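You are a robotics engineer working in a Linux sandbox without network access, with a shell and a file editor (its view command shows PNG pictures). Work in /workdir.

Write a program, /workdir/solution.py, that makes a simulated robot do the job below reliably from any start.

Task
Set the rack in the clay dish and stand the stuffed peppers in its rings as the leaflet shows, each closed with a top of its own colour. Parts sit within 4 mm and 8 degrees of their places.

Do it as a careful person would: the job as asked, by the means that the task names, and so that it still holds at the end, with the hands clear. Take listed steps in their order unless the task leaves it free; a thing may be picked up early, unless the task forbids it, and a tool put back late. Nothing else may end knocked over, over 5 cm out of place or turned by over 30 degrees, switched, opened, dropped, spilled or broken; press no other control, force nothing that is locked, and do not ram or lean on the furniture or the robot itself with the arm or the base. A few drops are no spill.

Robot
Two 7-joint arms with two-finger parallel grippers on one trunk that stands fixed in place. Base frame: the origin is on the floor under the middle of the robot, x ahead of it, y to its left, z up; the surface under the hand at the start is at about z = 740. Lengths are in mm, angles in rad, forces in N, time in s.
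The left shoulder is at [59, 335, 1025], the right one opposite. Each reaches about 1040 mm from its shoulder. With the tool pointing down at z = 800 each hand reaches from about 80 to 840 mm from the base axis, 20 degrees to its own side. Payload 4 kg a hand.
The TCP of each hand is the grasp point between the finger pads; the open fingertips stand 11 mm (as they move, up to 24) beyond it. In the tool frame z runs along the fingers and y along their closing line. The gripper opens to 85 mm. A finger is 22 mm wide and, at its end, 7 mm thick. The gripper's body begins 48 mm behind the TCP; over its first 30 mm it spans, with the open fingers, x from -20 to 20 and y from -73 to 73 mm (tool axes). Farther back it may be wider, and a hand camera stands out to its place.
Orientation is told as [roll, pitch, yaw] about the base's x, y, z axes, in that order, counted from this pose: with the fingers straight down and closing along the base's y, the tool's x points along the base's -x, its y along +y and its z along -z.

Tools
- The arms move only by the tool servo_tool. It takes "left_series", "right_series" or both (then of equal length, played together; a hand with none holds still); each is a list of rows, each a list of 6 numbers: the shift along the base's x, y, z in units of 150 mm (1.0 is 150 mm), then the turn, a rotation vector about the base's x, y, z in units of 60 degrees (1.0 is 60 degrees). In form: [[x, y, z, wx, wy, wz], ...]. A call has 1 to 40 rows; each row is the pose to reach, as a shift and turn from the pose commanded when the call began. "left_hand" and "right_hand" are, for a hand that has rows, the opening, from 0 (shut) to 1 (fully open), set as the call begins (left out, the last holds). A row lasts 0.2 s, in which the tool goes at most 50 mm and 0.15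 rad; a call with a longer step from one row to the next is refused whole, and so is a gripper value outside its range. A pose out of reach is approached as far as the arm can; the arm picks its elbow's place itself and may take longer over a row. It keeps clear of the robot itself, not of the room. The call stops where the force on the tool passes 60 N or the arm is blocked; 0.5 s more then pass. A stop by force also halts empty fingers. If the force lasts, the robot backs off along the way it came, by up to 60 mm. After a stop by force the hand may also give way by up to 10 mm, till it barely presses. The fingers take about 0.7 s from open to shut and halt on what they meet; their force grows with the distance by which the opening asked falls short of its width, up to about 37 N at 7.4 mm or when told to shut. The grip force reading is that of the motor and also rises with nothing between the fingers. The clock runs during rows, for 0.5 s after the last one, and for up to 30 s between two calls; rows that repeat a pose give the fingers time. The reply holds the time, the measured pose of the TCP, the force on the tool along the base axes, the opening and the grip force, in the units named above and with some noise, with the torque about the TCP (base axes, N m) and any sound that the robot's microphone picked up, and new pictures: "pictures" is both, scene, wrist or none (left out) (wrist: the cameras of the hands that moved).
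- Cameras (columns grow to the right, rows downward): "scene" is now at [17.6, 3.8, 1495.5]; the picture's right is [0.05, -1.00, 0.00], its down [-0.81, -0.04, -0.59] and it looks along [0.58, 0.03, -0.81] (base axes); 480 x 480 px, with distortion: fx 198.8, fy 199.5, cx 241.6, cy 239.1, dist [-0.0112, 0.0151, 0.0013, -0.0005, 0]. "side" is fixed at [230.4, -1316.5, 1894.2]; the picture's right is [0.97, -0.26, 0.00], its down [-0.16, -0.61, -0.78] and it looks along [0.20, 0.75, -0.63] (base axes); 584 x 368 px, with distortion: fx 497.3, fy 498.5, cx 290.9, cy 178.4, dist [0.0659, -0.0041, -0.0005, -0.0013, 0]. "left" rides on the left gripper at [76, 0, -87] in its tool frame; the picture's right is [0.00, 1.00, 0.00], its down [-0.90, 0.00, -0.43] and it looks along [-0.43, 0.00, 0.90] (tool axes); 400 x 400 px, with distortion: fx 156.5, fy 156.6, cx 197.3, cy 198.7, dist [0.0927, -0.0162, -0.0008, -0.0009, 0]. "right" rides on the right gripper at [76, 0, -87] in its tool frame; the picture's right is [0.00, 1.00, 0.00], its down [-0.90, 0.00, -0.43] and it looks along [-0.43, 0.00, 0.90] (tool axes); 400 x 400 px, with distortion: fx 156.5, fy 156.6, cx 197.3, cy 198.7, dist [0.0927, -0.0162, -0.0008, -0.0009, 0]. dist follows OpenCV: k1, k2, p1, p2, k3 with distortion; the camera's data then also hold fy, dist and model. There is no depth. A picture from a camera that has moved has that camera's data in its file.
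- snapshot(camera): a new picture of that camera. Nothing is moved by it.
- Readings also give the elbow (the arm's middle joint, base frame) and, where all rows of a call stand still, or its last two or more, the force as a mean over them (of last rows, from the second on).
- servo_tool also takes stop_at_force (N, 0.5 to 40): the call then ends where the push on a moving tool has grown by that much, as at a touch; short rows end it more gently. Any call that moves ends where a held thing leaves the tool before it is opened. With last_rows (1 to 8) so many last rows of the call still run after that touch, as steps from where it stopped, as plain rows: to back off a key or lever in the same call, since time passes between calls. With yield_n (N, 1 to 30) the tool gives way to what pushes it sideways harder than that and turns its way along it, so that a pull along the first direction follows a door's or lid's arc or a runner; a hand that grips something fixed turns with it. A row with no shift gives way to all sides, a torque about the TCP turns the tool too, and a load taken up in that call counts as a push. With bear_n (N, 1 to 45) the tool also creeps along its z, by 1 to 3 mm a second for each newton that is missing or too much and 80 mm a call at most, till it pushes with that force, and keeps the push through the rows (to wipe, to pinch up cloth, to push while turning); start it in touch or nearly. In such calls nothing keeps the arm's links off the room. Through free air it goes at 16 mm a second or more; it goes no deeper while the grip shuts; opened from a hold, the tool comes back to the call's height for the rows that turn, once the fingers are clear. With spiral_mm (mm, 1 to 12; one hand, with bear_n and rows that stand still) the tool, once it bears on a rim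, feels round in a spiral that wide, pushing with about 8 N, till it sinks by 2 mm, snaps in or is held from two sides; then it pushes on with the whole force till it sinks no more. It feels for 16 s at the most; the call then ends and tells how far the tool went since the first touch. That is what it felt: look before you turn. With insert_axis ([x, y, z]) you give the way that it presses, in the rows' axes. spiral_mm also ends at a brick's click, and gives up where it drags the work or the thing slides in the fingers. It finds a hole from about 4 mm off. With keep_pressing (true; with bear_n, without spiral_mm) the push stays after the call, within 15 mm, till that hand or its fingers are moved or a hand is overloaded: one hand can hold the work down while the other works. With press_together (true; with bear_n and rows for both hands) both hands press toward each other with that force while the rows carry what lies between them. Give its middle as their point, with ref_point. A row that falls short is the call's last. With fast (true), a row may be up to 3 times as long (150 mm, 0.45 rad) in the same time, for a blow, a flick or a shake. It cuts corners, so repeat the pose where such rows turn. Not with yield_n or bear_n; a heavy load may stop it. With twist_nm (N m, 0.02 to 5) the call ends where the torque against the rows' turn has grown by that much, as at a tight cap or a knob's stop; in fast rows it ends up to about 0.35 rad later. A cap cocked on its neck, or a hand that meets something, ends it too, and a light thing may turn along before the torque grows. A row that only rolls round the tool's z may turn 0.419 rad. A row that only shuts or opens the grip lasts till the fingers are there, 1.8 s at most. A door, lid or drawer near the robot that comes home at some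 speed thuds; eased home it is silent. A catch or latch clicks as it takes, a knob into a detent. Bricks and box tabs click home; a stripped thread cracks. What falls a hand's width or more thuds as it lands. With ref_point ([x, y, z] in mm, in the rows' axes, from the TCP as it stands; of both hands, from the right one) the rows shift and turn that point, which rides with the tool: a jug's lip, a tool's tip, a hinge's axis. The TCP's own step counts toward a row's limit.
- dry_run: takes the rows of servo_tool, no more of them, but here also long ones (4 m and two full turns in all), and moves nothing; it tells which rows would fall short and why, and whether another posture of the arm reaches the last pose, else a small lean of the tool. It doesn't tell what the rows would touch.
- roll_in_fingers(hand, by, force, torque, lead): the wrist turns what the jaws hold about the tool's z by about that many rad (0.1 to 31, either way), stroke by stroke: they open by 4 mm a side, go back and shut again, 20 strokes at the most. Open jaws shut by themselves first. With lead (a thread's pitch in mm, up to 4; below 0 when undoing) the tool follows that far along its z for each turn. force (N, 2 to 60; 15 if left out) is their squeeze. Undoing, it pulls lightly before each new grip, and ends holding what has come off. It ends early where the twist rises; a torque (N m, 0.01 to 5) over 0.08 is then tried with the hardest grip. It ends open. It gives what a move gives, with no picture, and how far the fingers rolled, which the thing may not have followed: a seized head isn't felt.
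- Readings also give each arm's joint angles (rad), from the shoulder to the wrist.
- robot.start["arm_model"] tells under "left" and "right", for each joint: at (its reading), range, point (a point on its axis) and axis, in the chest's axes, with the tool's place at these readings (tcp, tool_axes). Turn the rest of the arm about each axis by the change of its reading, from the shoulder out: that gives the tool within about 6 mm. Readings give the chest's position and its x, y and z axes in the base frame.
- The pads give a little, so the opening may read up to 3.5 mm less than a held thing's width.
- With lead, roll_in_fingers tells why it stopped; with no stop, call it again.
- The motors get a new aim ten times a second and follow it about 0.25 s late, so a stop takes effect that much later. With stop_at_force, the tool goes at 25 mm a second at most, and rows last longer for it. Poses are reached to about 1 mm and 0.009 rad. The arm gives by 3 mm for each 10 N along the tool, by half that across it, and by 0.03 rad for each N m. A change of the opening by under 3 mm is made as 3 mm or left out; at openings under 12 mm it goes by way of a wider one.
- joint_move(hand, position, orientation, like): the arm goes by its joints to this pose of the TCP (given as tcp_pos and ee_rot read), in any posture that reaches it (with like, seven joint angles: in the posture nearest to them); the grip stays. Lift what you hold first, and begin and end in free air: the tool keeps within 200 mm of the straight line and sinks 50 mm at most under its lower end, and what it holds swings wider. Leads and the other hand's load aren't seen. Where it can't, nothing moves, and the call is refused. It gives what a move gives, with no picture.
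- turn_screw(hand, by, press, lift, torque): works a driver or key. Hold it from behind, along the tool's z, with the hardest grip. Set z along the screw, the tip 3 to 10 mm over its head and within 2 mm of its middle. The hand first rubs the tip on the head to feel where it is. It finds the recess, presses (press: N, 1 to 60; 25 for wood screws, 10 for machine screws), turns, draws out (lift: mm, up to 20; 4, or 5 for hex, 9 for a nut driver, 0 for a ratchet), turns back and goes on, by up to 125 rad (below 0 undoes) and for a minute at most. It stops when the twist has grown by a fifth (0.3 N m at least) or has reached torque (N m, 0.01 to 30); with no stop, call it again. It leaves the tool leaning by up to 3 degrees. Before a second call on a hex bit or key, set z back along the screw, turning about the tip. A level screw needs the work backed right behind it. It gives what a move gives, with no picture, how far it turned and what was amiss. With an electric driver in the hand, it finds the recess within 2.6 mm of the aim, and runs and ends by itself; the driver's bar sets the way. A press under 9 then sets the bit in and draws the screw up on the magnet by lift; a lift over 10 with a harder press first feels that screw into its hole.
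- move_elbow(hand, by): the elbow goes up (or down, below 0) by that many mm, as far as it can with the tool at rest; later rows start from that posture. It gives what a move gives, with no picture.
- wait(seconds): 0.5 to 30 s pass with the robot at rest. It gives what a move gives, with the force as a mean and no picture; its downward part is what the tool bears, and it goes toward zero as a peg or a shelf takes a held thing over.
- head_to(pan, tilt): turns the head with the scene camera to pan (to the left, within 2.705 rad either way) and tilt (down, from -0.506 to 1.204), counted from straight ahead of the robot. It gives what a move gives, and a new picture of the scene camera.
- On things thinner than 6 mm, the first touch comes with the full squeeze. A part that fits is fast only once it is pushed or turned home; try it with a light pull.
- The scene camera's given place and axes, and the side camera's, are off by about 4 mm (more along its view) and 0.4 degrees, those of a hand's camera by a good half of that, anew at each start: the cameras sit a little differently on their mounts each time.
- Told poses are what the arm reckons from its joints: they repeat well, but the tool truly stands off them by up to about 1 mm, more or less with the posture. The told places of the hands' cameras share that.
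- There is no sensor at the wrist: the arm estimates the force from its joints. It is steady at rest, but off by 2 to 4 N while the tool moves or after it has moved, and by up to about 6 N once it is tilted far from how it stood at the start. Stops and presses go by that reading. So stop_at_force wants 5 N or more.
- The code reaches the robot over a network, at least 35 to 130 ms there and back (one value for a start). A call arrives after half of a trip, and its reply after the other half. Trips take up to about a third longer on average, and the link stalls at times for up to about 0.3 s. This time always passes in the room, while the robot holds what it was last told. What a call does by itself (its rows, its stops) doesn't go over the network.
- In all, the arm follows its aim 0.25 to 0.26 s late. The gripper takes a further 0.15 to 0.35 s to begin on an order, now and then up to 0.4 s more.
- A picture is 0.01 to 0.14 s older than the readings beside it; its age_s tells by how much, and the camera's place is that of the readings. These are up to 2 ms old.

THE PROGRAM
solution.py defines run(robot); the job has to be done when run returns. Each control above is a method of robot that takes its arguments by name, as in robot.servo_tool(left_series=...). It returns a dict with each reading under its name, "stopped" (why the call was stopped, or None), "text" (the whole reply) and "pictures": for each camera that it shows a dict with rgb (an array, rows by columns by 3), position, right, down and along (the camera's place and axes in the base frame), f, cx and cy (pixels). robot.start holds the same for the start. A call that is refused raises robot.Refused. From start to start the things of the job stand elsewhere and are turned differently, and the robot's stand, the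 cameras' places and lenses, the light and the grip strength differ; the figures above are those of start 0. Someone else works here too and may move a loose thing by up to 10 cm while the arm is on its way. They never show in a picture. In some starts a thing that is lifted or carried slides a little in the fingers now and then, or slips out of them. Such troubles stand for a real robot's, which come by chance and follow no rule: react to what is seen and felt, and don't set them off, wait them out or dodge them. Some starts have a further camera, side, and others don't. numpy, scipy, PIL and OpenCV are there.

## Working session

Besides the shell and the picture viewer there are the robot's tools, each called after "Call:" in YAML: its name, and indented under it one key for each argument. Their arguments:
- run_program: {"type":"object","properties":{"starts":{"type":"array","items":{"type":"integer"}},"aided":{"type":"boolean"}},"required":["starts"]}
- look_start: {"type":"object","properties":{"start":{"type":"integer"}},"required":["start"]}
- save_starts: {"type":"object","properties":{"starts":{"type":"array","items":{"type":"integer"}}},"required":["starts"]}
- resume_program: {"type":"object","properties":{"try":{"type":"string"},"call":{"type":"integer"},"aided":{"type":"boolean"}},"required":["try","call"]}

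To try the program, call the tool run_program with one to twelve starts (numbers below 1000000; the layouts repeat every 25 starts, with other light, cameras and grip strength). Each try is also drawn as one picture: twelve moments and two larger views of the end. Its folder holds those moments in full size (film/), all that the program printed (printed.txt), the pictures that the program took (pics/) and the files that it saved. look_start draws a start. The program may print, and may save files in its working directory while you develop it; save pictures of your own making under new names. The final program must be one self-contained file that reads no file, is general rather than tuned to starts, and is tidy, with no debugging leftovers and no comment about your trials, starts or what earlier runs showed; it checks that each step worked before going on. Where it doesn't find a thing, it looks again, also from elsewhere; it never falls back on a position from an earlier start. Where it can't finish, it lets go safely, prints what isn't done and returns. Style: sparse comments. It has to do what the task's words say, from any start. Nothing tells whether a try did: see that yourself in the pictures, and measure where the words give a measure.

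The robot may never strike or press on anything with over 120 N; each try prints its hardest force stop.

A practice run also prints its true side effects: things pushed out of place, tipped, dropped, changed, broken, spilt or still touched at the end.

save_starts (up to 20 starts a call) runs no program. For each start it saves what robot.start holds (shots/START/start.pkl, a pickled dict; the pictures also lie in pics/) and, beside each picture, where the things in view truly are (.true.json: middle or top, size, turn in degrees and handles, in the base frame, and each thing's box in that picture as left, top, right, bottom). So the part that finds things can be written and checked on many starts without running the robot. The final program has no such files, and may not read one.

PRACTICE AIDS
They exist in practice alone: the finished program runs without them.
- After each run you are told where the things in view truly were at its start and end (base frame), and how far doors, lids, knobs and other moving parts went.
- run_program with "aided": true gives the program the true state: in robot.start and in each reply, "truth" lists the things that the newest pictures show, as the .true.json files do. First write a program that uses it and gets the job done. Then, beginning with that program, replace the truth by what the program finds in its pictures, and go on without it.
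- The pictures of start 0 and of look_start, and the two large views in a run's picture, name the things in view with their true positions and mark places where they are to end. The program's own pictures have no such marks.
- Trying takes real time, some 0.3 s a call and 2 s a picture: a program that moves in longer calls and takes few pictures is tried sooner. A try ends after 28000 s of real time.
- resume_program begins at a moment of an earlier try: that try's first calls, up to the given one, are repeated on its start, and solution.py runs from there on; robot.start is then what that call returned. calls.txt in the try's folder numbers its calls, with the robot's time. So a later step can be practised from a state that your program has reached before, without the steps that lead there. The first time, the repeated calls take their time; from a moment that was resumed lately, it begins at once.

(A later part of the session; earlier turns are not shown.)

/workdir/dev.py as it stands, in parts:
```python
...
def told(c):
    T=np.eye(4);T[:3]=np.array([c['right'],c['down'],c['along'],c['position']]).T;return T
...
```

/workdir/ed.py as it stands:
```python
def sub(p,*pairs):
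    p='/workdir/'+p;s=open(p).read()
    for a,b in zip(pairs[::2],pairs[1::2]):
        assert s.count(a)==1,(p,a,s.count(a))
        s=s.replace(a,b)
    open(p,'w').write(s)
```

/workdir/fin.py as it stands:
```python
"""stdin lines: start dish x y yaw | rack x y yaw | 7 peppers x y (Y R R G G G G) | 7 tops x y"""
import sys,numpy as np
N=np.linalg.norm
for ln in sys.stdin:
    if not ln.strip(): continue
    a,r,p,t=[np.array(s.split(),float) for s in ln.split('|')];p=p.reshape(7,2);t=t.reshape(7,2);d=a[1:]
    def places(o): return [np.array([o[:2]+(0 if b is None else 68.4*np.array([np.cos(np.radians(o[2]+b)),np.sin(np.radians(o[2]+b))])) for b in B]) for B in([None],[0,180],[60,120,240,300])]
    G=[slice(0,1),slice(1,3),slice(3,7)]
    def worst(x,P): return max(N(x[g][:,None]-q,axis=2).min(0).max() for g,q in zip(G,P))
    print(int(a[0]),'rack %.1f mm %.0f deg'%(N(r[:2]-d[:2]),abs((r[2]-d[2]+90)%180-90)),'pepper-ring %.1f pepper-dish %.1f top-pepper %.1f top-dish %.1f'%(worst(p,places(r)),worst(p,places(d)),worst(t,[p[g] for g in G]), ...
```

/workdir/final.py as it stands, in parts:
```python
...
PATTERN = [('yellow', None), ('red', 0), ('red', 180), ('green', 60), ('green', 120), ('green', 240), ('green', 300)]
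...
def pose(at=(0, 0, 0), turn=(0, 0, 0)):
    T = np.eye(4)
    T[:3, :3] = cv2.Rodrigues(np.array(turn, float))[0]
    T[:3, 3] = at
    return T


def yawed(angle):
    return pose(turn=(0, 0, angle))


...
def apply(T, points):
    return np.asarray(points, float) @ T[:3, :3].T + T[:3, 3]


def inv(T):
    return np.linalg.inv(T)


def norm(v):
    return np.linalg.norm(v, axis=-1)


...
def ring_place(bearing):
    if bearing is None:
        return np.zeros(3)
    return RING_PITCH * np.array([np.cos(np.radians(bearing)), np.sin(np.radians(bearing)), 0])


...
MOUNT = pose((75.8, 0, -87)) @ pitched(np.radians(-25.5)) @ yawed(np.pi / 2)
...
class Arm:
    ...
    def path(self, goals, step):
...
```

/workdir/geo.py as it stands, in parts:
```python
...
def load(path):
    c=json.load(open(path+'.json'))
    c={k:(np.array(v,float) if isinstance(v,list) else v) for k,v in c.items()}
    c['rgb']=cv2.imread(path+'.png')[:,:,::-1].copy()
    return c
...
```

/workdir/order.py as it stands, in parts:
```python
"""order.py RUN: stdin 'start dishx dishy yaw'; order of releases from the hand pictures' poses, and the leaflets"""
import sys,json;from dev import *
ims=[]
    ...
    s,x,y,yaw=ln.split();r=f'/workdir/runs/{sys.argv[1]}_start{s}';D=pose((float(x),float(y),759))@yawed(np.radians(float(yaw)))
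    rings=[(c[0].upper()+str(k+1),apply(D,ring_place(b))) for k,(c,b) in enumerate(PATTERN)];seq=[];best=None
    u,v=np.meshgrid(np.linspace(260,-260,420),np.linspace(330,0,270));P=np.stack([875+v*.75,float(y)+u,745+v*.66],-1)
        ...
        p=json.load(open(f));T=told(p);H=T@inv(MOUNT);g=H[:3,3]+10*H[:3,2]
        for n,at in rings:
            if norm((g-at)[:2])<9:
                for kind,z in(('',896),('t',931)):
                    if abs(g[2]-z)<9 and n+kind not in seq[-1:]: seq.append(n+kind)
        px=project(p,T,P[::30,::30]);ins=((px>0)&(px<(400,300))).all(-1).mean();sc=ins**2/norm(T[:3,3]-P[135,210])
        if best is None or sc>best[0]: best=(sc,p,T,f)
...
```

View /workdir/pics/leaf.png

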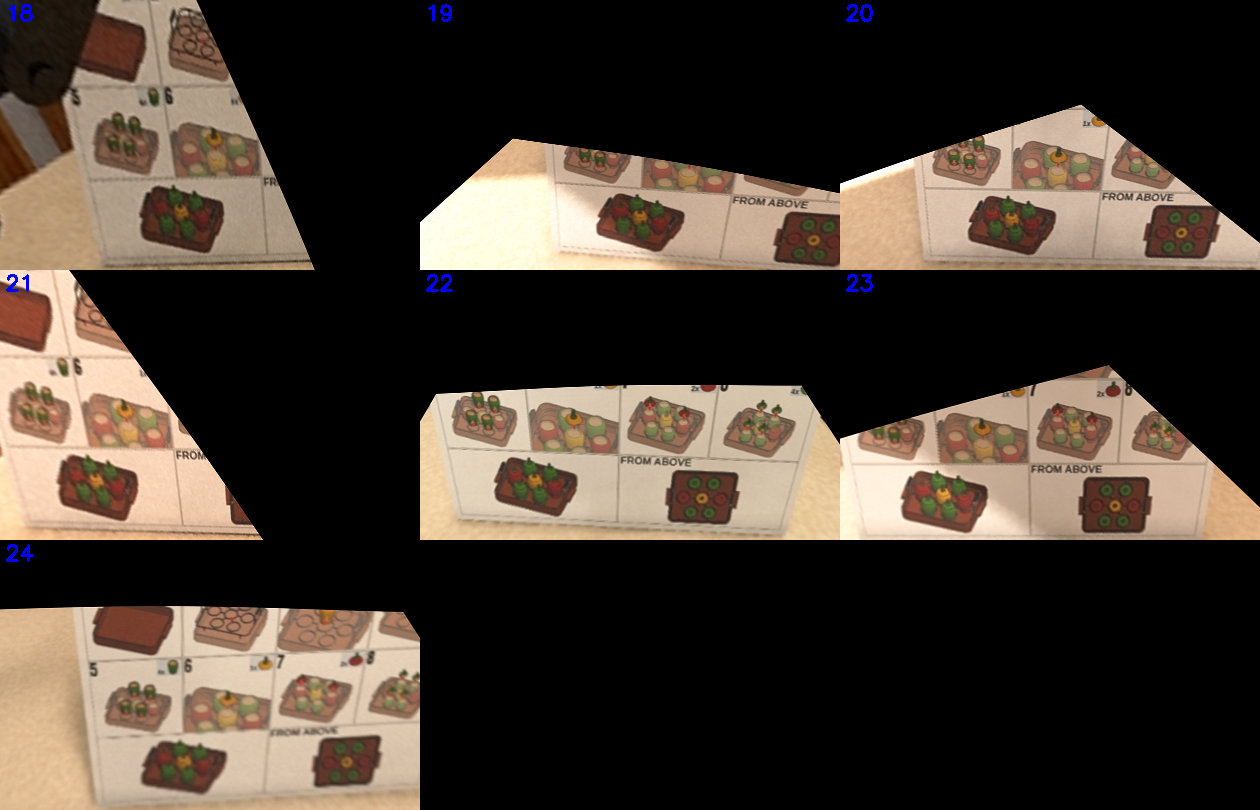

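```bash
cd /workdir; ls runs/043_start24/pics | grep json | sed -n 20,26p; python - <<'E'
from ed import sub
sub('order.py',"""        for n,at in rings:
            if norm((g-at)[:2])<9:
                for kind,z in(('',896),('t',931)):
                    if abs(g[2]-z)<9 and n+kind not in seq[-1:]: seq.append(n+kind)
""","""        k=int(os.path.basename(f).split('_')[0])
        if 0<k<=len(snaps) and all(calls[snaps[k-1]-j]=='servo_tool' for j in range(1,5)):
            n,at=min(rings,key=lambda q:norm((g-q[1])[:2]))
            if norm((g-at)[:2])<16: seq.append(n+('t' if g[2]>914 else ''))
""","seq=[];best=None","seq=[];best=None;calls=[l.split()[-1] for l in open(r+'/calls.txt') if l[0].isdigit()];snaps=[i for i,c in enumerate(calls) if c=='snapshot']","import sys,json","import sys,json,os")
E
cat > d043.txt <<'E'
18 650 75 -90
19 673 118 -180
20 650 75 -90
21 650 125 -90
22 684 116 -177
23 650 75 -90
24 644 33 -90
E
grep -c snapshot runs/043_start24/calls.txt; ls runs/043_start24/pics | grep -c json;  ls runs/043_start24/pics | tail -2; python order.py 043 < d043.txt
```

```text
047_right.json
051_left.json
054_left.json
056_left.json
058_left.json
061_left.json
064_left.json
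165
169
626_left.json
626_left.png
18
19 Y1 R3
20 Y1
21 R3t
22
23 Y1
24 G7
```

```bash
cd /workdir; python - <<'E'
from ed import sub
sub('order.py',"k=int(os.path.basename(f).split('_')[0])","k+=not os.path.basename(f).startswith('000')","seq=[];best=None;","seq=[];k=0;best=None;")
E
python order.py 043 < d043.txt
```

```text
18 Y1 R2 R3 G4 G5 G6 G7 Y1t R2t R3t G4t G5t G6t G7t
19 Y1 R3 R2 G6 G7 G4 G5 Y1t R3t R2t G6t G7t G4t G5t
20 Y1 R3 R2 G6 G7 G4 G5 Y1t R3t R2t G6t G7t G4t G5t
21 Y1 R3 R2 G6 G7 G4 G5 Y1t R3t R2t G6t G7t G4t G5t
22 Y1 R2 R3 G4 G5 G6 G7 Y1t R2t R3t G4t G5t G6t G7t
23 Y1 R3 R2 G6 G7 G4 G5 Y1t R3t R2t G6t G7t G4t G5t
24 Y1 R3 R2 G6 G7 G4 G5 G6 Y1t R3t R2t G6t G7t G4t G5t
```

```bash
cd /workdir; cmp solution.py final_v2.py
```

```text
(no output)
```

Call:
run_program:
  starts: [4017,5122,6203,7309,8424,9512,10606,11719]

```text
start 4017: the program ran to its end; ended at 836 s after 528 calls; force stops 0; side effects: none; picture: runs/044_start4017/film.png
truly, at the start (base frame, mm): clay dish middle [700.0, 75.0, 772.0], turned -90.0 degrees; pepper rack middle [783.0, 363.0, 790.0], turned -90.0 degrees; stuffed yellow pepper middle [693.0, -210.0, 782.0], turned -90.0 degrees; yellow pepper top middle [552.0, 402.0, 760.0], turned -94.0 degrees; stuffed red pepper middle [698.0, -96.0, 782.0], turned 86.0 degrees; red pepper top middle [624.0, -360.0, 761.0], turned 175.0 degrees; stuffed red pepper middle [775.0, -295.0, 782.0], turned -16.0 degrees; red pepper top middle [586.0, 302.0, 769.0], turned 54.0 degrees; stuffed green pepper middle [775.0, -125.0, 782.0], turned 21.0 degrees; green pepper top middle [520.0, -185.0, 757.0], turned 169.0 degrees; stuffed green pepper middle [693.0, -295.0, 782.0], turned 58.0 degrees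; green pepper top middle [539.0, -255.0, 757.0], turned -54.0 degrees; stuffed green pepper middle [766.0, -214.0, 782.0], turned -135.0 degrees; green pepper top middle [627.0, 435.0, 769.0], turned 175.0 degrees; stuffed green pepper middle [877.0, -317.0, 782.0], turned -94.0 degrees; green pepper top middle [857.0, -125.0, 769.0], turned -132.0 degrees
truly, at the end (base frame, mm): clay dish middle [700.0, 75.0, 772.0], turned -90.0 degrees; pepper rack middle [700.0, 76.0, 797.0], turned -90.0 degrees; stuffed yellow pepper middle [700.0, 76.0, 789.0], turned -103.0 degrees; yellow pepper top middle [700.0, 75.0, 830.0], turned 107.0 degrees; stuffed red pepper middle [700.0, 142.0, 789.0], turned 63.0 degrees; red pepper top middle [700.0, 5.0, 830.0], turned -86.0 degrees; stuffed red pepper middle [700.0, 7.0, 789.0], turned 65.0 degrees; red pepper top middle [700.0, 141.0, 830.0], turned 85.0 degrees; stuffed green pepper middle [641.0, 109.0, 789.0], turned 17.0 degrees; green pepper top middle [641.0, 41.0, 830.0], turned 101.0 degrees; stuffed green pepper middle [759.0, 41.0, 789.0], turned 126.0 degrees; green pepper top middle [760.0, 39.0, 830.0], turned -116.0 degrees; stuffed green pepper middle [640.0, 42.0, 789.0], turned -56.0 degrees; green pepper top middle [760.0, 109.0, 830.0], turned -153.0 degrees; stuffed green pepper middle [759.0, 110.0, 789.0], turned -66.0 degrees; green pepper top middle [641.0, 109.0, 830.0], turned -125.0 degrees
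Looking again: the red pepper is not where it was.

start 5122: the program ran to its end; ended at 744 s after 495 calls; force stops 0; side effects: none; picture: runs/044_start5122/film.png
truly, at the start (base frame, mm): clay dish middle [684.0, 116.0, 772.0], turned -177.0 degrees; pepper rack middle [733.0, 363.0, 790.0], turned -90.0 degrees; stuffed yellow pepper middle [643.0, -210.0, 782.0], turned -90.0 degrees; yellow pepper top middle [495.0, 269.0, 757.0], turned 174.0 degrees; stuffed red pepper middle [729.0, -111.0, 782.0], turned 73.0 degrees; red pepper top middle [489.0, -289.0, 757.0], turned 173.0 degrees; stuffed red pepper middle [749.0, -318.0, 782.0], turned 17.0 degrees; red pepper top middle [502.0, 458.0, 762.0], turned -45.0 degrees; stuffed green pepper middle [826.0, -293.0, 782.0], turned -33.0 degrees; green pepper top middle [528.0, -134.0, 769.0], turned 69.0 degrees; stuffed green pepper middle [643.0, -295.0, 782.0], turned 58.0 degrees; green pepper top middle [495.0, -56.0, 757.0], turned -153.0 degrees; stuffed green pepper middle [643.0, -72.0, 782.0], turned 69.0 degrees; green pepper top middle [550.0, 354.0, 769.0], turned 104.0 degrees; stuffed green pepper middle [807.0, -210.0, 782.0], turned 132.0 degrees; green pepper top middle [807.0, -125.0, 769.0], turned -132.0 degrees
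truly, at the end (base frame, mm): clay dish middle [684.0, 116.0, 772.0], turned -177.0 degrees; pepper rack middle [683.0, 117.0, 797.0], turned -177.0 degrees; stuffed yellow pepper middle [683.0, 116.0, 789.0], turned -6.0 degrees; yellow pepper top middle [682.0, 116.0, 830.0], turned 74.0 degrees; stuffed red pepper middle [752.0, 120.0, 789.0], turned 121.0 degrees; red pepper top middle [616.0, 113.0, 830.0], turned -77.0 degrees; stuffed red pepper middle [616.0, 113.0, 789.0], turned 16.0 degrees; red pepper top middle [752.0, 121.0, 830.0], turned 54.0 degrees; stuffed green pepper middle [722.0, 59.0, 789.0], turned -26.0 degrees; green pepper top middle [651.0, 55.0, 830.0], turned 120.0 degrees; stuffed green pepper middle [653.0, 57.0, 789.0], turned 84.0 degrees; green pepper top middle [646.0, 174.0, 830.0], turned -126.0 degrees; stuffed green pepper middle [715.0, 177.0, 789.0], turned 31.0 degrees; green pepper top middle [714.0, 177.0, 830.0], turned 19.0 degrees; stuffed green pepper middle [646.0, 174.0, 789.0], turned -174.0 degrees; green pepper top middle [720.0, 59.0, 830.0], turned -160.0 degrees

start 6203: the program ran to its end; ended at 973 s after 632 calls; force stops 0; side effects: none; picture: runs/044_start6203/film.png
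truly, at the start (base frame, mm): clay dish middle [650.0, 75.0, 772.0], turned -90.0 degrees; pepper rack middle [733.0, 363.0, 790.0], turned -90.0 degrees; stuffed yellow pepper middle [645.0, -109.0, 782.0], turned 75.0 degrees; yellow pepper top middle [506.0, 452.0, 763.0], turned -26.0 degrees; stuffed red pepper middle [838.0, -305.0, 782.0], turned -97.0 degrees; red pepper top middle [539.0, -311.0, 769.0], turned 169.0 degrees; stuffed red pepper middle [725.0, -295.0, 782.0], turned -16.0 degrees; red pepper top middle [487.0, 257.0, 757.0], turned -33.0 degrees; stuffed green pepper middle [725.0, -125.0, 782.0], turned 21.0 degrees; green pepper top middle [630.0, -390.0, 757.0], turned 12.0 degrees; stuffed green pepper middle [643.0, -295.0, 782.0], turned 58.0 degrees; green pepper top middle [475.0, 56.0, 757.0], turned 90.0 degrees; stuffed green pepper middle [725.0, -210.0, 782.0], turned 95.0 degrees; green pepper top middle [535.0, 356.0, 769.0], turned 142.0 degrees; stuffed green pepper middle [809.0, -168.0, 782.0], turned -144.0 degrees; green pepper top middle [816.0, -93.0, 769.0], turned 107.0 degrees
truly, at the end (base frame, mm): clay dish middle [650.0, 75.0, 772.0], turned -90.0 degrees; pepper rack middle [650.0, 75.0, 797.0], turned -89.0 degrees; stuffed yellow pepper middle [650.0, 75.0, 789.0], turned 91.0 degrees; yellow pepper top middle [649.0, 74.0, 830.0], turned -153.0 degrees; stuffed red pepper middle [651.0, 7.0, 789.0], turned -7.0 degrees; red pepper top middle [652.0, 5.0, 830.0], turned 118.0 degrees; stuffed red pepper middle [650.0, 144.0, 789.0], turned 119.0 degrees; red pepper top middle [650.0, 143.0, 830.0], turned -40.0 degrees; stuffed green pepper middle [592.0, 109.0, 789.0], turned 21.0 degrees; green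 pepper top middle [709.0, 109.0, 830.0], turned 111.0 degrees; stuffed green pepper middle [709.0, 109.0, 789.0], turned 1.0 degrees; green pepper top middle [591.0, 110.0, 830.0], turned 66.0 degrees; stuffed green pepper middle [592.0, 39.0, 789.0], turned 52.0 degrees; green pepper top middle [710.0, 41.0, 830.0], turned -169.0 degrees; stuffed green pepper middle [711.0, 42.0, 789.0], turned -134.0 degrees; green pepper top middle [592.0, 39.0, 830.0], turned 58.0 degrees
Looking again: the green pepper has moved.
Looking again: the green pepper is not in the fingers.

start 7309: the program ran to its end; ended at 732 s after 485 calls; force stops 0; side effects: none; picture: runs/044_start7309/film.png
truly, at the start (base frame, mm): clay dish middle [650.0, 175.0, 772.0], turned -90.0 degrees; pepper rack middle [733.0, 463.0, 790.0], turned -90.0 degrees; stuffed yellow pepper middle [817.0, -208.0, 782.0], turned -69.0 degrees; yellow pepper top middle [491.0, 327.0, 757.0], turned 71.0 degrees; stuffed red pepper middle [648.0, -98.0, 782.0], turned 174.0 degrees; red pepper top middle [499.0, -194.0, 760.0], turned -152.0 degrees; stuffed red pepper middle [734.0, -211.0, 782.0], turned -147.0 degrees; red pepper top middle [598.0, 448.0, 769.0], turned -14.0 degrees; stuffed green pepper middle [716.0, -42.0, 782.0], turned -94.0 degrees; green pepper top middle [477.0, 47.0, 757.0], turned 126.0 degrees; stuffed green pepper middle [643.0, -195.0, 782.0], turned 58.0 degrees; green pepper top middle [476.0, -83.0, 757.0], turned 121.0 degrees; stuffed green pepper middle [725.0, -110.0, 782.0], turned 95.0 degrees; green pepper top middle [525.0, 550.0, 769.0], turned 145.0 degrees; stuffed green pepper middle [807.0, -110.0, 782.0], turned 132.0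 degrees; green pepper top middle [807.0, -25.0, 769.0], turned -132.0 degrees
truly, at the end (base frame, mm): clay dish middle [650.0, 175.0, 772.0], turned -90.0 degrees; pepper rack middle [650.0, 175.0, 797.0], turned -90.0 degrees; stuffed yellow pepper middle [650.0, 175.0, 789.0], turned 9.0 degrees; yellow pepper top middle [650.0, 174.0, 830.0], turned 61.0 degrees; stuffed red pepper middle [649.0, 243.0, 789.0], turned -79.0 degrees; red pepper top middle [649.0, 107.0, 830.0], turned -148.0 degrees; stuffed red pepper middle [650.0, 107.0, 789.0], turned 174.0 degrees; red pepper top middle [650.0, 243.0, 830.0], turned -64.0 degrees; stuffed green pepper middle [590.0, 210.0, 789.0], turned -25.0 degrees; green pepper top middle [591.0, 209.0, 830.0], turned -149.0 degrees; stuffed green pepper middle [710.0, 208.0, 789.0], turned 71.0 degrees; green pepper top middle [592.0, 141.0, 830.0], turned 144.0 degrees; stuffed green pepper middle [592.0, 140.0, 789.0], turned 108.0 degrees; green pepper top middle [708.0, 208.0, 830.0], turned 36.0 degrees; stuffed green pepper middle [709.0, 140.0, 789.0], turned 148.0 degrees; green pepper top middle [709.0, 140.0, 830.0], turned -160.0 degrees

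start 8424: the program ran to its end; ended at 1007 s after 633 calls; force stops 0; side effects: none; picture: runs/044_start8424/film.png
truly, at the start (base frame, mm): clay dish middle [644.0, 33.0, 772.0], turned -90.0 degrees; pepper rack middle [732.0, 341.0, 790.0], turned -89.0 degrees; stuffed yellow pepper middle [643.0, -260.0, 782.0], turned -90.0 degrees; yellow pepper top middle [464.0, 297.0, 757.0], turned 85.0 degrees; stuffed red pepper middle [716.0, -381.0, 782.0], turned 91.0 degrees; red pepper top middle [497.0, -374.0, 757.0], turned -107.0 degrees; stuffed red pepper middle [779.0, -385.0, 782.0], turned -180.0 degrees; red pepper top middle [533.0, 318.0, 769.0], turned -49.0 degrees; stuffed green pepper middle [725.0, -175.0, 782.0], turned 21.0 degrees; green pepper top middle [475.0, -44.0, 757.0], turned 84.0 degrees; stuffed green pepper middle [643.0, -345.0, 782.0], turned 58.0 degrees; green pepper top middle [495.0, -286.0, 757.0], turned -7.0 degrees; stuffed green pepper middle [727.0, -286.0, 782.0], turned 178.0 degrees; green pepper top middle [485.0, 411.0, 757.0], turned -159.0 degrees; stuffed green pepper middle [803.0, -315.0, 782.0], turned -167.0 degrees; green pepper top middle [810.0, -218.0, 769.0], turned 165.0 degrees
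truly, at the end (base frame, mm): clay dish middle [644.0, 33.0, 772.0], turned -90.0 degrees; pepper rack middle [644.0, 34.0, 797.0], turned -90.0 degrees; stuffed yellow pepper middle [644.0, 34.0, 789.0], turned -60.0 degrees; yellow pepper top middle [642.0, 33.0, 830.0], turned -35.0 degrees; stuffed red pepper middle [644.0, 103.0, 789.0], turned -165.0 degrees; red pepper top middle [644.0, -34.0, 830.0], turned -156.0 degrees; stuffed red pepper middle [644.0, -34.0, 789.0], turned -99.0 degrees; red pepper top middle [643.0, 101.0, 830.0], turned -69.0 degrees; stuffed green pepper middle [586.0, 68.0, 789.0], turned 27.0 degrees; green pepper top middle [585.0, 69.0, 830.0], turned 153.0 degrees; stuffed green pepper middle [585.0, 0.0, 789.0], turned 91.0 degrees; green pepper top middle [586.0, 2.0, 830.0], turned 16.0 degrees; stuffed green pepper middle [702.0, 69.0, 789.0], turned 84.0 degrees; green pepper top middle [702.0, 68.0, 830.0], turned -114.0 degrees; stuffed green pepper middle [703.0, -1.0, 789.0], turned -156.0 degrees; green pepper top middle [702.0, -1.0, 830.0], turned -178.0 degrees
Looking again: the green pepper is not in the fingers.
Looking again: the green pepper has moved.

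start 9512: the program ran to its end; ended at 769 s after 500 calls; force stops 0; side effects: none; picture: runs/044_start9512/film.png
truly, at the start (base frame, mm): clay dish middle [701.0, 31.0, 772.0], turned 79.0 degrees; pepper rack middle [733.0, 313.0, 790.0], turned -90.0 degrees; stuffed yellow pepper middle [653.0, -262.0, 782.0], turned -152.0 degrees; yellow pepper top middle [475.0, 281.0, 757.0], turned 115.0 degrees; stuffed red pepper middle [839.0, -364.0, 782.0], turned 156.0 degrees; red pepper top middle [491.0, -293.0, 757.0], turned -127.0 degrees; stuffed red pepper middle [758.0, -354.0, 782.0], turned -176.0 degrees; red pepper top middle [590.0, 422.0, 769.0], turned -34.0 degrees; stuffed green pepper middle [725.0, -175.0, 782.0], turned 21.0 degrees; green pepper top middle [573.0, -409.0, 762.0], turned -35.0 degrees; stuffed green pepper middle [674.0, -377.0, 782.0], turned 95.0 degrees; green pepper top middle [471.0, -181.0, 757.0], turned -162.0 degrees; stuffed green pepper middle [725.0, -260.0, 782.0], turned 95.0 degrees; green pepper top middle [492.0, 355.0, 757.0], turned -42.0 degrees; stuffed green pepper middle [807.0, -260.0, 782.0], turned 132.0 degrees; green pepper top middle [648.0, -181.0, 769.0], turned 50.0 degrees
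truly, at the end (base frame, mm): clay dish middle [701.0, 31.0, 772.0], turned 79.0 degrees; pepper rack middle [700.0, 31.0, 797.0], turned -101.0 degrees; stuffed yellow pepper middle [701.0, 31.0, 789.0], turned -171.0 degrees; yellow pepper top middle [700.0, 30.0, 830.0], turned -167.0 degrees; stuffed red pepper middle [687.0, -36.0, 789.0], turned -128.0 degrees; red pepper top middle [688.0, -37.0, 830.0], turned 160.0 degrees; stuffed red pepper middle [714.0, 99.0, 789.0], turned -164.0 degrees; red pepper top middle [715.0, 99.0, 830.0], turned -25.0 degrees; stuffed green pepper middle [649.0, 75.0, 789.0], turned -3.0 degrees; green pepper top middle [753.0, -15.0, 830.0], turned 73.0 degrees; stuffed green pepper middle [764.0, 54.0, 789.0], turned 62.0 degrees; green pepper top middle [635.0, 9.0, 830.0], turned -65.0 degrees; stuffed green pepper middle [636.0, 8.0, 789.0], turned 134.0 degrees; green pepper top middle [765.0, 54.0, 830.0], turned -169.0 degrees; stuffed green pepper middle [753.0, -14.0, 789.0], turned 131.0 degrees; green pepper top middle [648.0, 77.0, 830.0], turned 119.0 degrees

start 10606: the program ran to its end; ended at 876 s after 569 calls; force stops 0; side effects: none; picture: runs/044_start10606/film.png
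truly, at the start (base frame, mm): clay dish middle [650.0, 175.0, 772.0], turned -90.0 degrees; pepper rack middle [733.0, 463.0, 790.0], turned -90.0 degrees; stuffed yellow pepper middle [643.0, -110.0, 782.0], turned -90.0 degrees; yellow pepper top middle [489.0, 259.0, 757.0], turned 78.0 degrees; stuffed red pepper middle [643.0, -25.0, 782.0], turned -53.0 degrees; red pepper top middle [611.0, -269.0, 757.0], turned 166.0 degrees; stuffed red pepper middle [767.0, -219.0, 782.0], turned -98.0 degrees; red pepper top middle [526.0, 545.0, 769.0], turned 80.0 degrees; stuffed green pepper middle [725.0, -25.0, 782.0], turned 21.0 degrees; green pepper top middle [502.0, -144.0, 760.0], turned -55.0 degrees; stuffed green pepper middle [685.0, -202.0, 782.0], turned 100.0 degrees; green pepper top middle [525.0, -230.0, 769.0], turned 93.0 degrees; stuffed green pepper middle [725.0, -110.0, 782.0], turned 95.0 degrees; green pepper top middle [483.0, 397.0, 757.0], turned 169.0 degrees; stuffed green pepper middle [832.0, -129.0, 782.0], turned 142.0 degrees; green pepper top middle [807.0, -25.0, 769.0], turned -132.0 degrees
truly, at the end (base frame, mm): clay dish middle [650.0, 175.0, 772.0], turned -90.0 degrees; pepper rack middle [650.0, 174.0, 797.0], turned -90.0 degrees; stuffed yellow pepper middle [651.0, 173.0, 789.0], turned -119.0 degrees; yellow pepper top middle [652.0, 174.0, 830.0], turned 73.0 degrees; stuffed red pepper middle [649.0, 241.0, 789.0], turned -81.0 degrees; red pepper top middle [652.0, 104.0, 830.0], turned -105.0 degrees; stuffed red pepper middle [649.0, 105.0, 789.0], turned -23.0 degrees; red pepper top middle [649.0, 243.0, 830.0], turned 98.0 degrees; stuffed green pepper middle [591.0, 209.0, 789.0], turned 21.0 degrees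; green pepper top middle [710.0, 141.0, 830.0], turned -61.0 degrees; stuffed green pepper middle [709.0, 207.0, 789.0], turned 59.0 degrees; green pepper top middle [710.0, 208.0, 830.0], turned 159.0 degrees; stuffed green pepper middle [592.0, 140.0, 789.0], turned 105.0 degrees; green pepper top middle [593.0, 210.0, 830.0], turned 146.0 degrees; stuffed green pepper middle [710.0, 140.0, 789.0], turned 142.0 degrees; green pepper top middle [592.0, 141.0, 830.0], turned -179.0 degrees
Looking again: the green pepper is not in the fingers.
Looking again: the green top is not in the fingers.

start 11719: the program ran to its end; ended at 748 s after 489 calls; force stops 0; side effects: none; picture: runs/044_start11719/film.png
truly, at the start (base frame, mm): clay dish middle [673.0, 118.0, 772.0], turned -180.0 degrees; pepper rack middle [733.0, 363.0, 790.0], turned -90.0 degrees; stuffed yellow pepper middle [643.0, -210.0, 782.0], turned -90.0 degrees; yellow pepper top middle [500.0, 463.0, 761.0], turned -34.0 degrees; stuffed red pepper middle [643.0, -125.0, 782.0], turned -53.0 degrees; red pepper top middle [574.0, -375.0, 757.0], turned -65.0 degrees; stuffed red pepper middle [725.0, -295.0, 782.0], turned -16.0 degrees; red pepper top middle [555.0, 288.0, 769.0], turned -167.0 degrees; stuffed green pepper middle [725.0, -125.0, 782.0], turned 21.0 degrees; green pepper top middle [478.0, -175.0, 757.0], turned -71.0 degrees; stuffed green pepper middle [643.0, -295.0, 782.0], turned 58.0 degrees; green pepper top middle [530.0, -251.0, 769.0], turned -66.0 degrees; stuffed green pepper middle [763.0, -197.0, 782.0], turned 97.0 degrees; green pepper top middle [474.0, 302.0, 757.0], turned -127.0 degrees; stuffed green pepper middle [811.0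, -84.0, 782.0], turned 2.0 degrees; green pepper top middle [813.0, -328.0, 769.0], turned 132.0 degrees
truly, at the end (base frame, mm): clay dish middle [673.0, 118.0, 772.0], turned -180.0 degrees; pepper rack middle [673.0, 119.0, 797.0], turned -180.0 degrees; stuffed yellow pepper middle [672.0, 118.0, 789.0], turned -107.0 degrees; yellow pepper top middle [670.0, 118.0, 830.0], turned 172.0 degrees; stuffed red pepper middle [741.0, 118.0, 789.0], turned -24.0 degrees; red pepper top middle [605.0, 119.0, 830.0], turned 56.0 degrees; stuffed red pepper middle [606.0, 119.0, 789.0], turned -8.0 degrees; red pepper top middle [739.0, 118.0, 830.0], turned -103.0 degrees; stuffed green pepper middle [637.0, 177.0, 789.0], turned 119.0 degrees; green pepper top middle [637.0, 177.0, 830.0], turned 33.0 degrees; stuffed green pepper middle [707.0, 60.0, 789.0], turned 163.0 degrees; green pepper top middle [639.0, 59.0, 830.0], turned -123.0 degrees; stuffed green pepper middle [639.0, 59.0, 789.0], turned 163.0 degrees; green pepper top middle [704.0, 178.0, 830.0], turned 126.0 degrees; stuffed green pepper middle [706.0, 179.0, 789.0], turned -68.0 degrees; green pepper top middle [707.0, 59.0, 830.0], turned 161.0 degrees
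```

```bash
cd /workdir; python fin.py <<'E' | tee -a fin.txt
4017 700 75 -90|700 76 -90|700 76 700 142 700 7 641 109 759 41 640 42 759 110|700 75 700 5 700 141 641 41 760 39 760 109 641 109
5122 684 116 -177|683 117 -177|683 116 752 120 616 113 722 59 653 57 715 177 646 174|682 116 616 113 752 121 651 55 646 174 714 177 720 59
6203 650 75 -90|650 75 -89|650 75 651 7 650 144 592 109 709 109 592 39 711 42|649 74 652 5 650 143 709 109 591 110 710 41 592 39
7309 650 175 -90|650 175 -90|650 175 649 243 650 107 590 210 710 208 592 140 709 140|650 174 649 107 650 243 591 209 592 141 708 208 709 140
8424 644 33 -90|644 34 -90|644 34 644 103 644 -34 586 68 585 0 702 69 703 -1|642 33 644 -34 643 101 585 69 586 2 702 68 702 -1
9512 701 31 79|700 31 -101|701 31 687 -36 714 99 649 75 764 54 636 8 753 -14|700 30 688 -37 715 99 753 -15 635 9 765 54 648 77
10606 650 175 -90|650 174 -90|651 173 649 241 649 105 591 209 709 207 592 140 710 140|652 174 652 104 649 243 710 141 710 208 593 210 592 141
11719 673 118 -180|673 119 -180|672 118 741 118 606 119 637 177 707 60 639 59 706 179|670 118 605 119 739 118 637 177 639 59 704 178 707 59
E
python order.py 044 <<'E'
4017 700 75 -90
5122 684 116 -177
6203 650 75 -90
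7309 650 175 -90
8424 644 33 -90
9512 701 31 79
10606 650 175 -90
11719 673 118 -180
E
cmp solution.py final_v2.py; cat runs/04[34]*/printed.txt | sort | uniq -c
```

```text
4017 rack 1.0 mm 0 deg pepper-ring 2.4 pepper-dish 1.4 top-pepper 2.2 top-dish 2.4
5122 rack 1.4 mm 0 deg pepper-ring 1.9 pepper-dish 1.9 top-pepper 2.8 top-dish 2.0
6203 rack 0.0 mm 1 deg pepper-ring 2.0 pepper-dish 2.2 top-pepper 2.2 top-dish 2.6
7309 rack 0.0 mm 0 deg pepper-ring 1.5 pepper-dish 1.5 top-pepper 2.0 top-dish 1.7
8424 rack 1.0 mm 0 deg pepper-ring 1.5 pepper-dish 2.2 top-pepper 2.2 top-dish 3.4
9512 rack 1.0 mm 0 deg pepper-ring 1.4 pepper-dish 1.8 top-pepper 2.2 top-dish 1.8
10606 rack 1.0 mm 0 deg pepper-ring 1.7 pepper-dish 2.6 top-pepper 3.2 top-dish 3.3
11719 rack 1.0 mm 0 deg pepper-ring 2.2 pepper-dish 2.1 top-pepper 2.2 top-dish 3.3
4017 Y1 R3 R2 G6 G7 G4 G5 Y1t R3t R2t G6t G7t G4t G5t
5122 Y1 R3 R2 G6 G7 G4 G5 Y1t R3t R2t G6t G7t G4t G5t
6203 Y1 R3 R2 G6 G7 G4 G5 Y1t R3t G7 R2t G6t G7t G4t G5t
7309 Y1 R3 R2 G6 G7 G4 G5 Y1t R3t R2t G6t G7t G4t G5t R2
8424 Y1 R3 R2 G6 G7 G4 G5 Y1t R3t R2t G6t G7t G4t G5t
9512 Y1 R2 R3 G4 G5 G6 G7 Y1t R2t R3t G4t G5t G6t G7t
10606 Y1 R3 R2 G6 G7 G4 G5 Y1t R3t R2t G6t G7t G4t G5t
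11719 Y1 R3 R2 G6 G7 G4 G5 Y1t R3t R2t G6t G7t G4t G5t
      2 Looking again: the green pepper has moved.
      3 Looking again: the green pepper is not in the fingers.
      4 Looking again: the green top is not in the fingers.
      1 Looking again: the green top is not where it was.
      1 Looking again: the red pepper is not where it was.
      1 Looking again: the wire rack has moved.
```

View /workdir/runs/044_start8424/film.png

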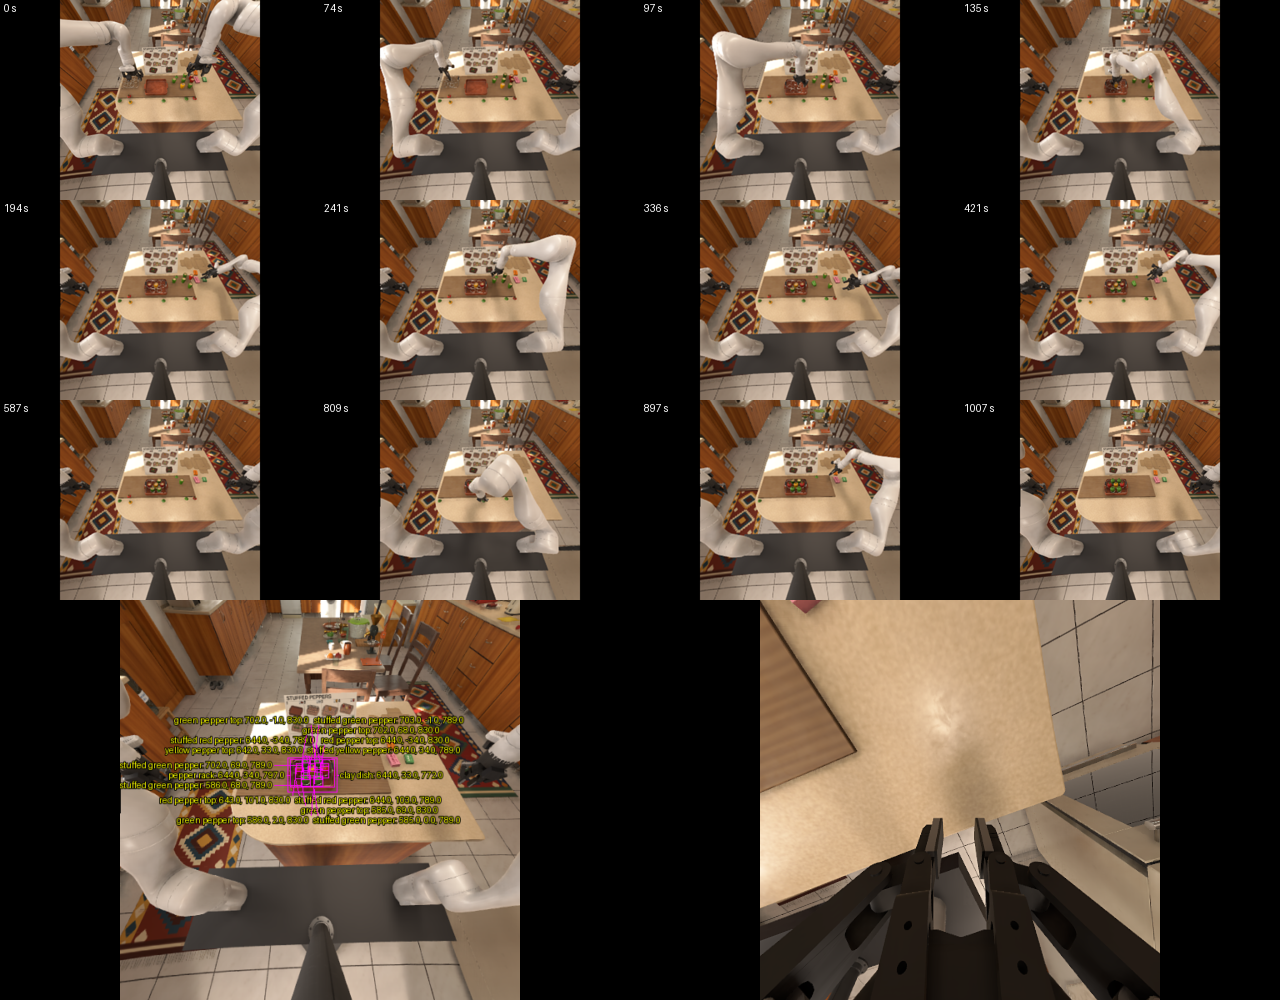

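```bash
cd /workdir; cat > stray.py <<'E'
import sys,json,os;from dev import *
rows=[]
for r,dish,ring in(('044_start6203',(650,75,-90),6),('044_start7309',(650,175,-90),1),('043_start24',(644,33,-90),5)):
    r='/workdir/runs/'+r;at=apply(pose((*dish[:2],759))@yawed(np.radians(dish[2])),ring_place(PATTERN[ring][1]))
    C=[l.split() for l in open(r+'/calls.txt') if l[0].isdigit()];S=[i for i,c in enumerate(C) if c[-1]=='snapshot']
    F=[f for f in sorted(glob.glob(r+'/pics/*_left.json')+glob.glob(r+'/pics/*_right.json')) if not os.path.basename(f).startswith('000')];hit=None
    for k,f in enumerate(F):
        H=told(json.load(open(f)))@inv(MOUNT);g=H[:3,3]+10*H[:3,2]
        if norm((g-at)[:2])<16 and g[2]<=914 and all(C[S[k]-j][-1]=='servo_tool' for j in range(1,5)): hit=k
    print(r[-10:],'lowest TCP z in the 3 pictures',[round((told(json.load(open(f)))@inv(MOUNT))[2,3]) for f in F[hit-1:hit+2]],[(c[1],c[-1][:4]) for c in C[S[hit]-5:S[hit]+1]])
    rows.append(np.hstack([cv2.resize(cv2.imread(f[:-4]+'png'),(300,300)) for f in F[hit-1:hit+2]]))
cv2.imwrite('pics/stray.png',np.vstack(rows))
E
python stray.py
```

```text
_start6203 lowest TCP z in the 3 pictures [874, 874, 818] [('686.2', 'snap'), ('687.0', 'serv'), ('692.0', 'serv'), ('692.8', 'serv'), ('693.5', 'serv'), ('693.6', 'snap')]
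_start7309 lowest TCP z in the 3 pictures [873, 873, 944] [('711.8', 'snap'), ('712.6', 'serv'), ('717.6', 'serv'), ('718.3', 'serv'), ('719.1', 'serv'), ('719.2', 'snap')]
43_start24 lowest TCP z in the 3 pictures [896, 894, 949] [('491.7', 'serv'), ('493.0', 'serv'), ('494.6', 'serv'), ('495.5', 'serv'), ('496.6', 'serv'), ('496.7', 'snap')]
```

View /workdir/pics/stray.png

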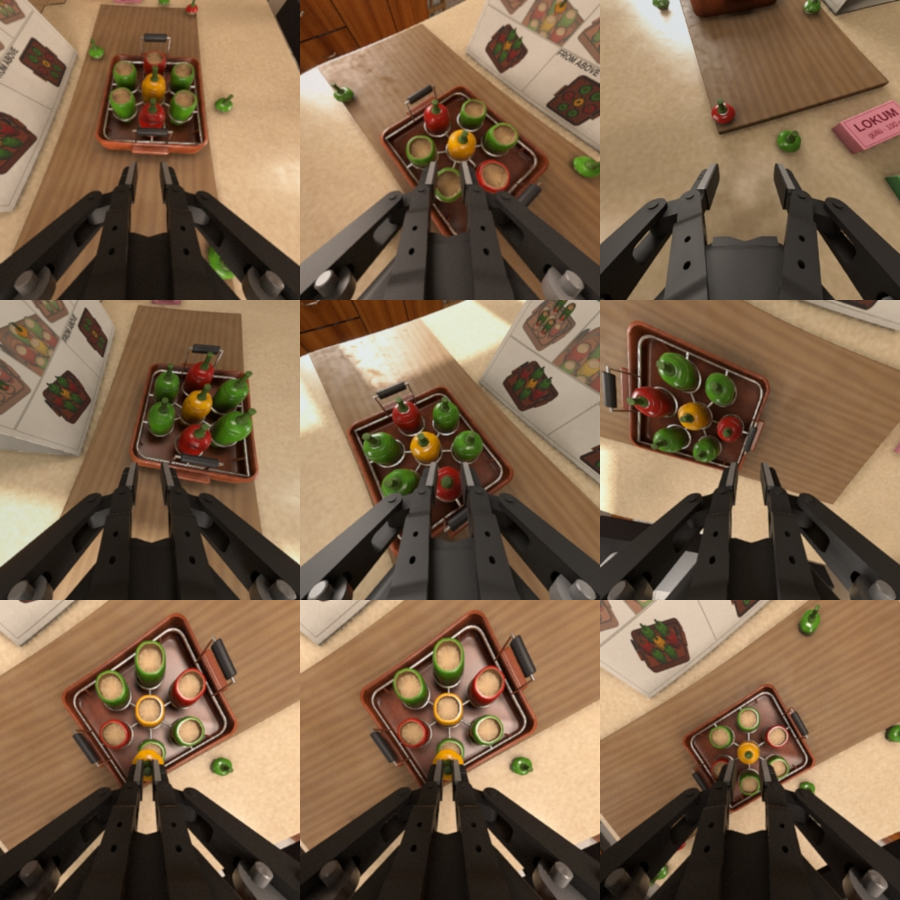

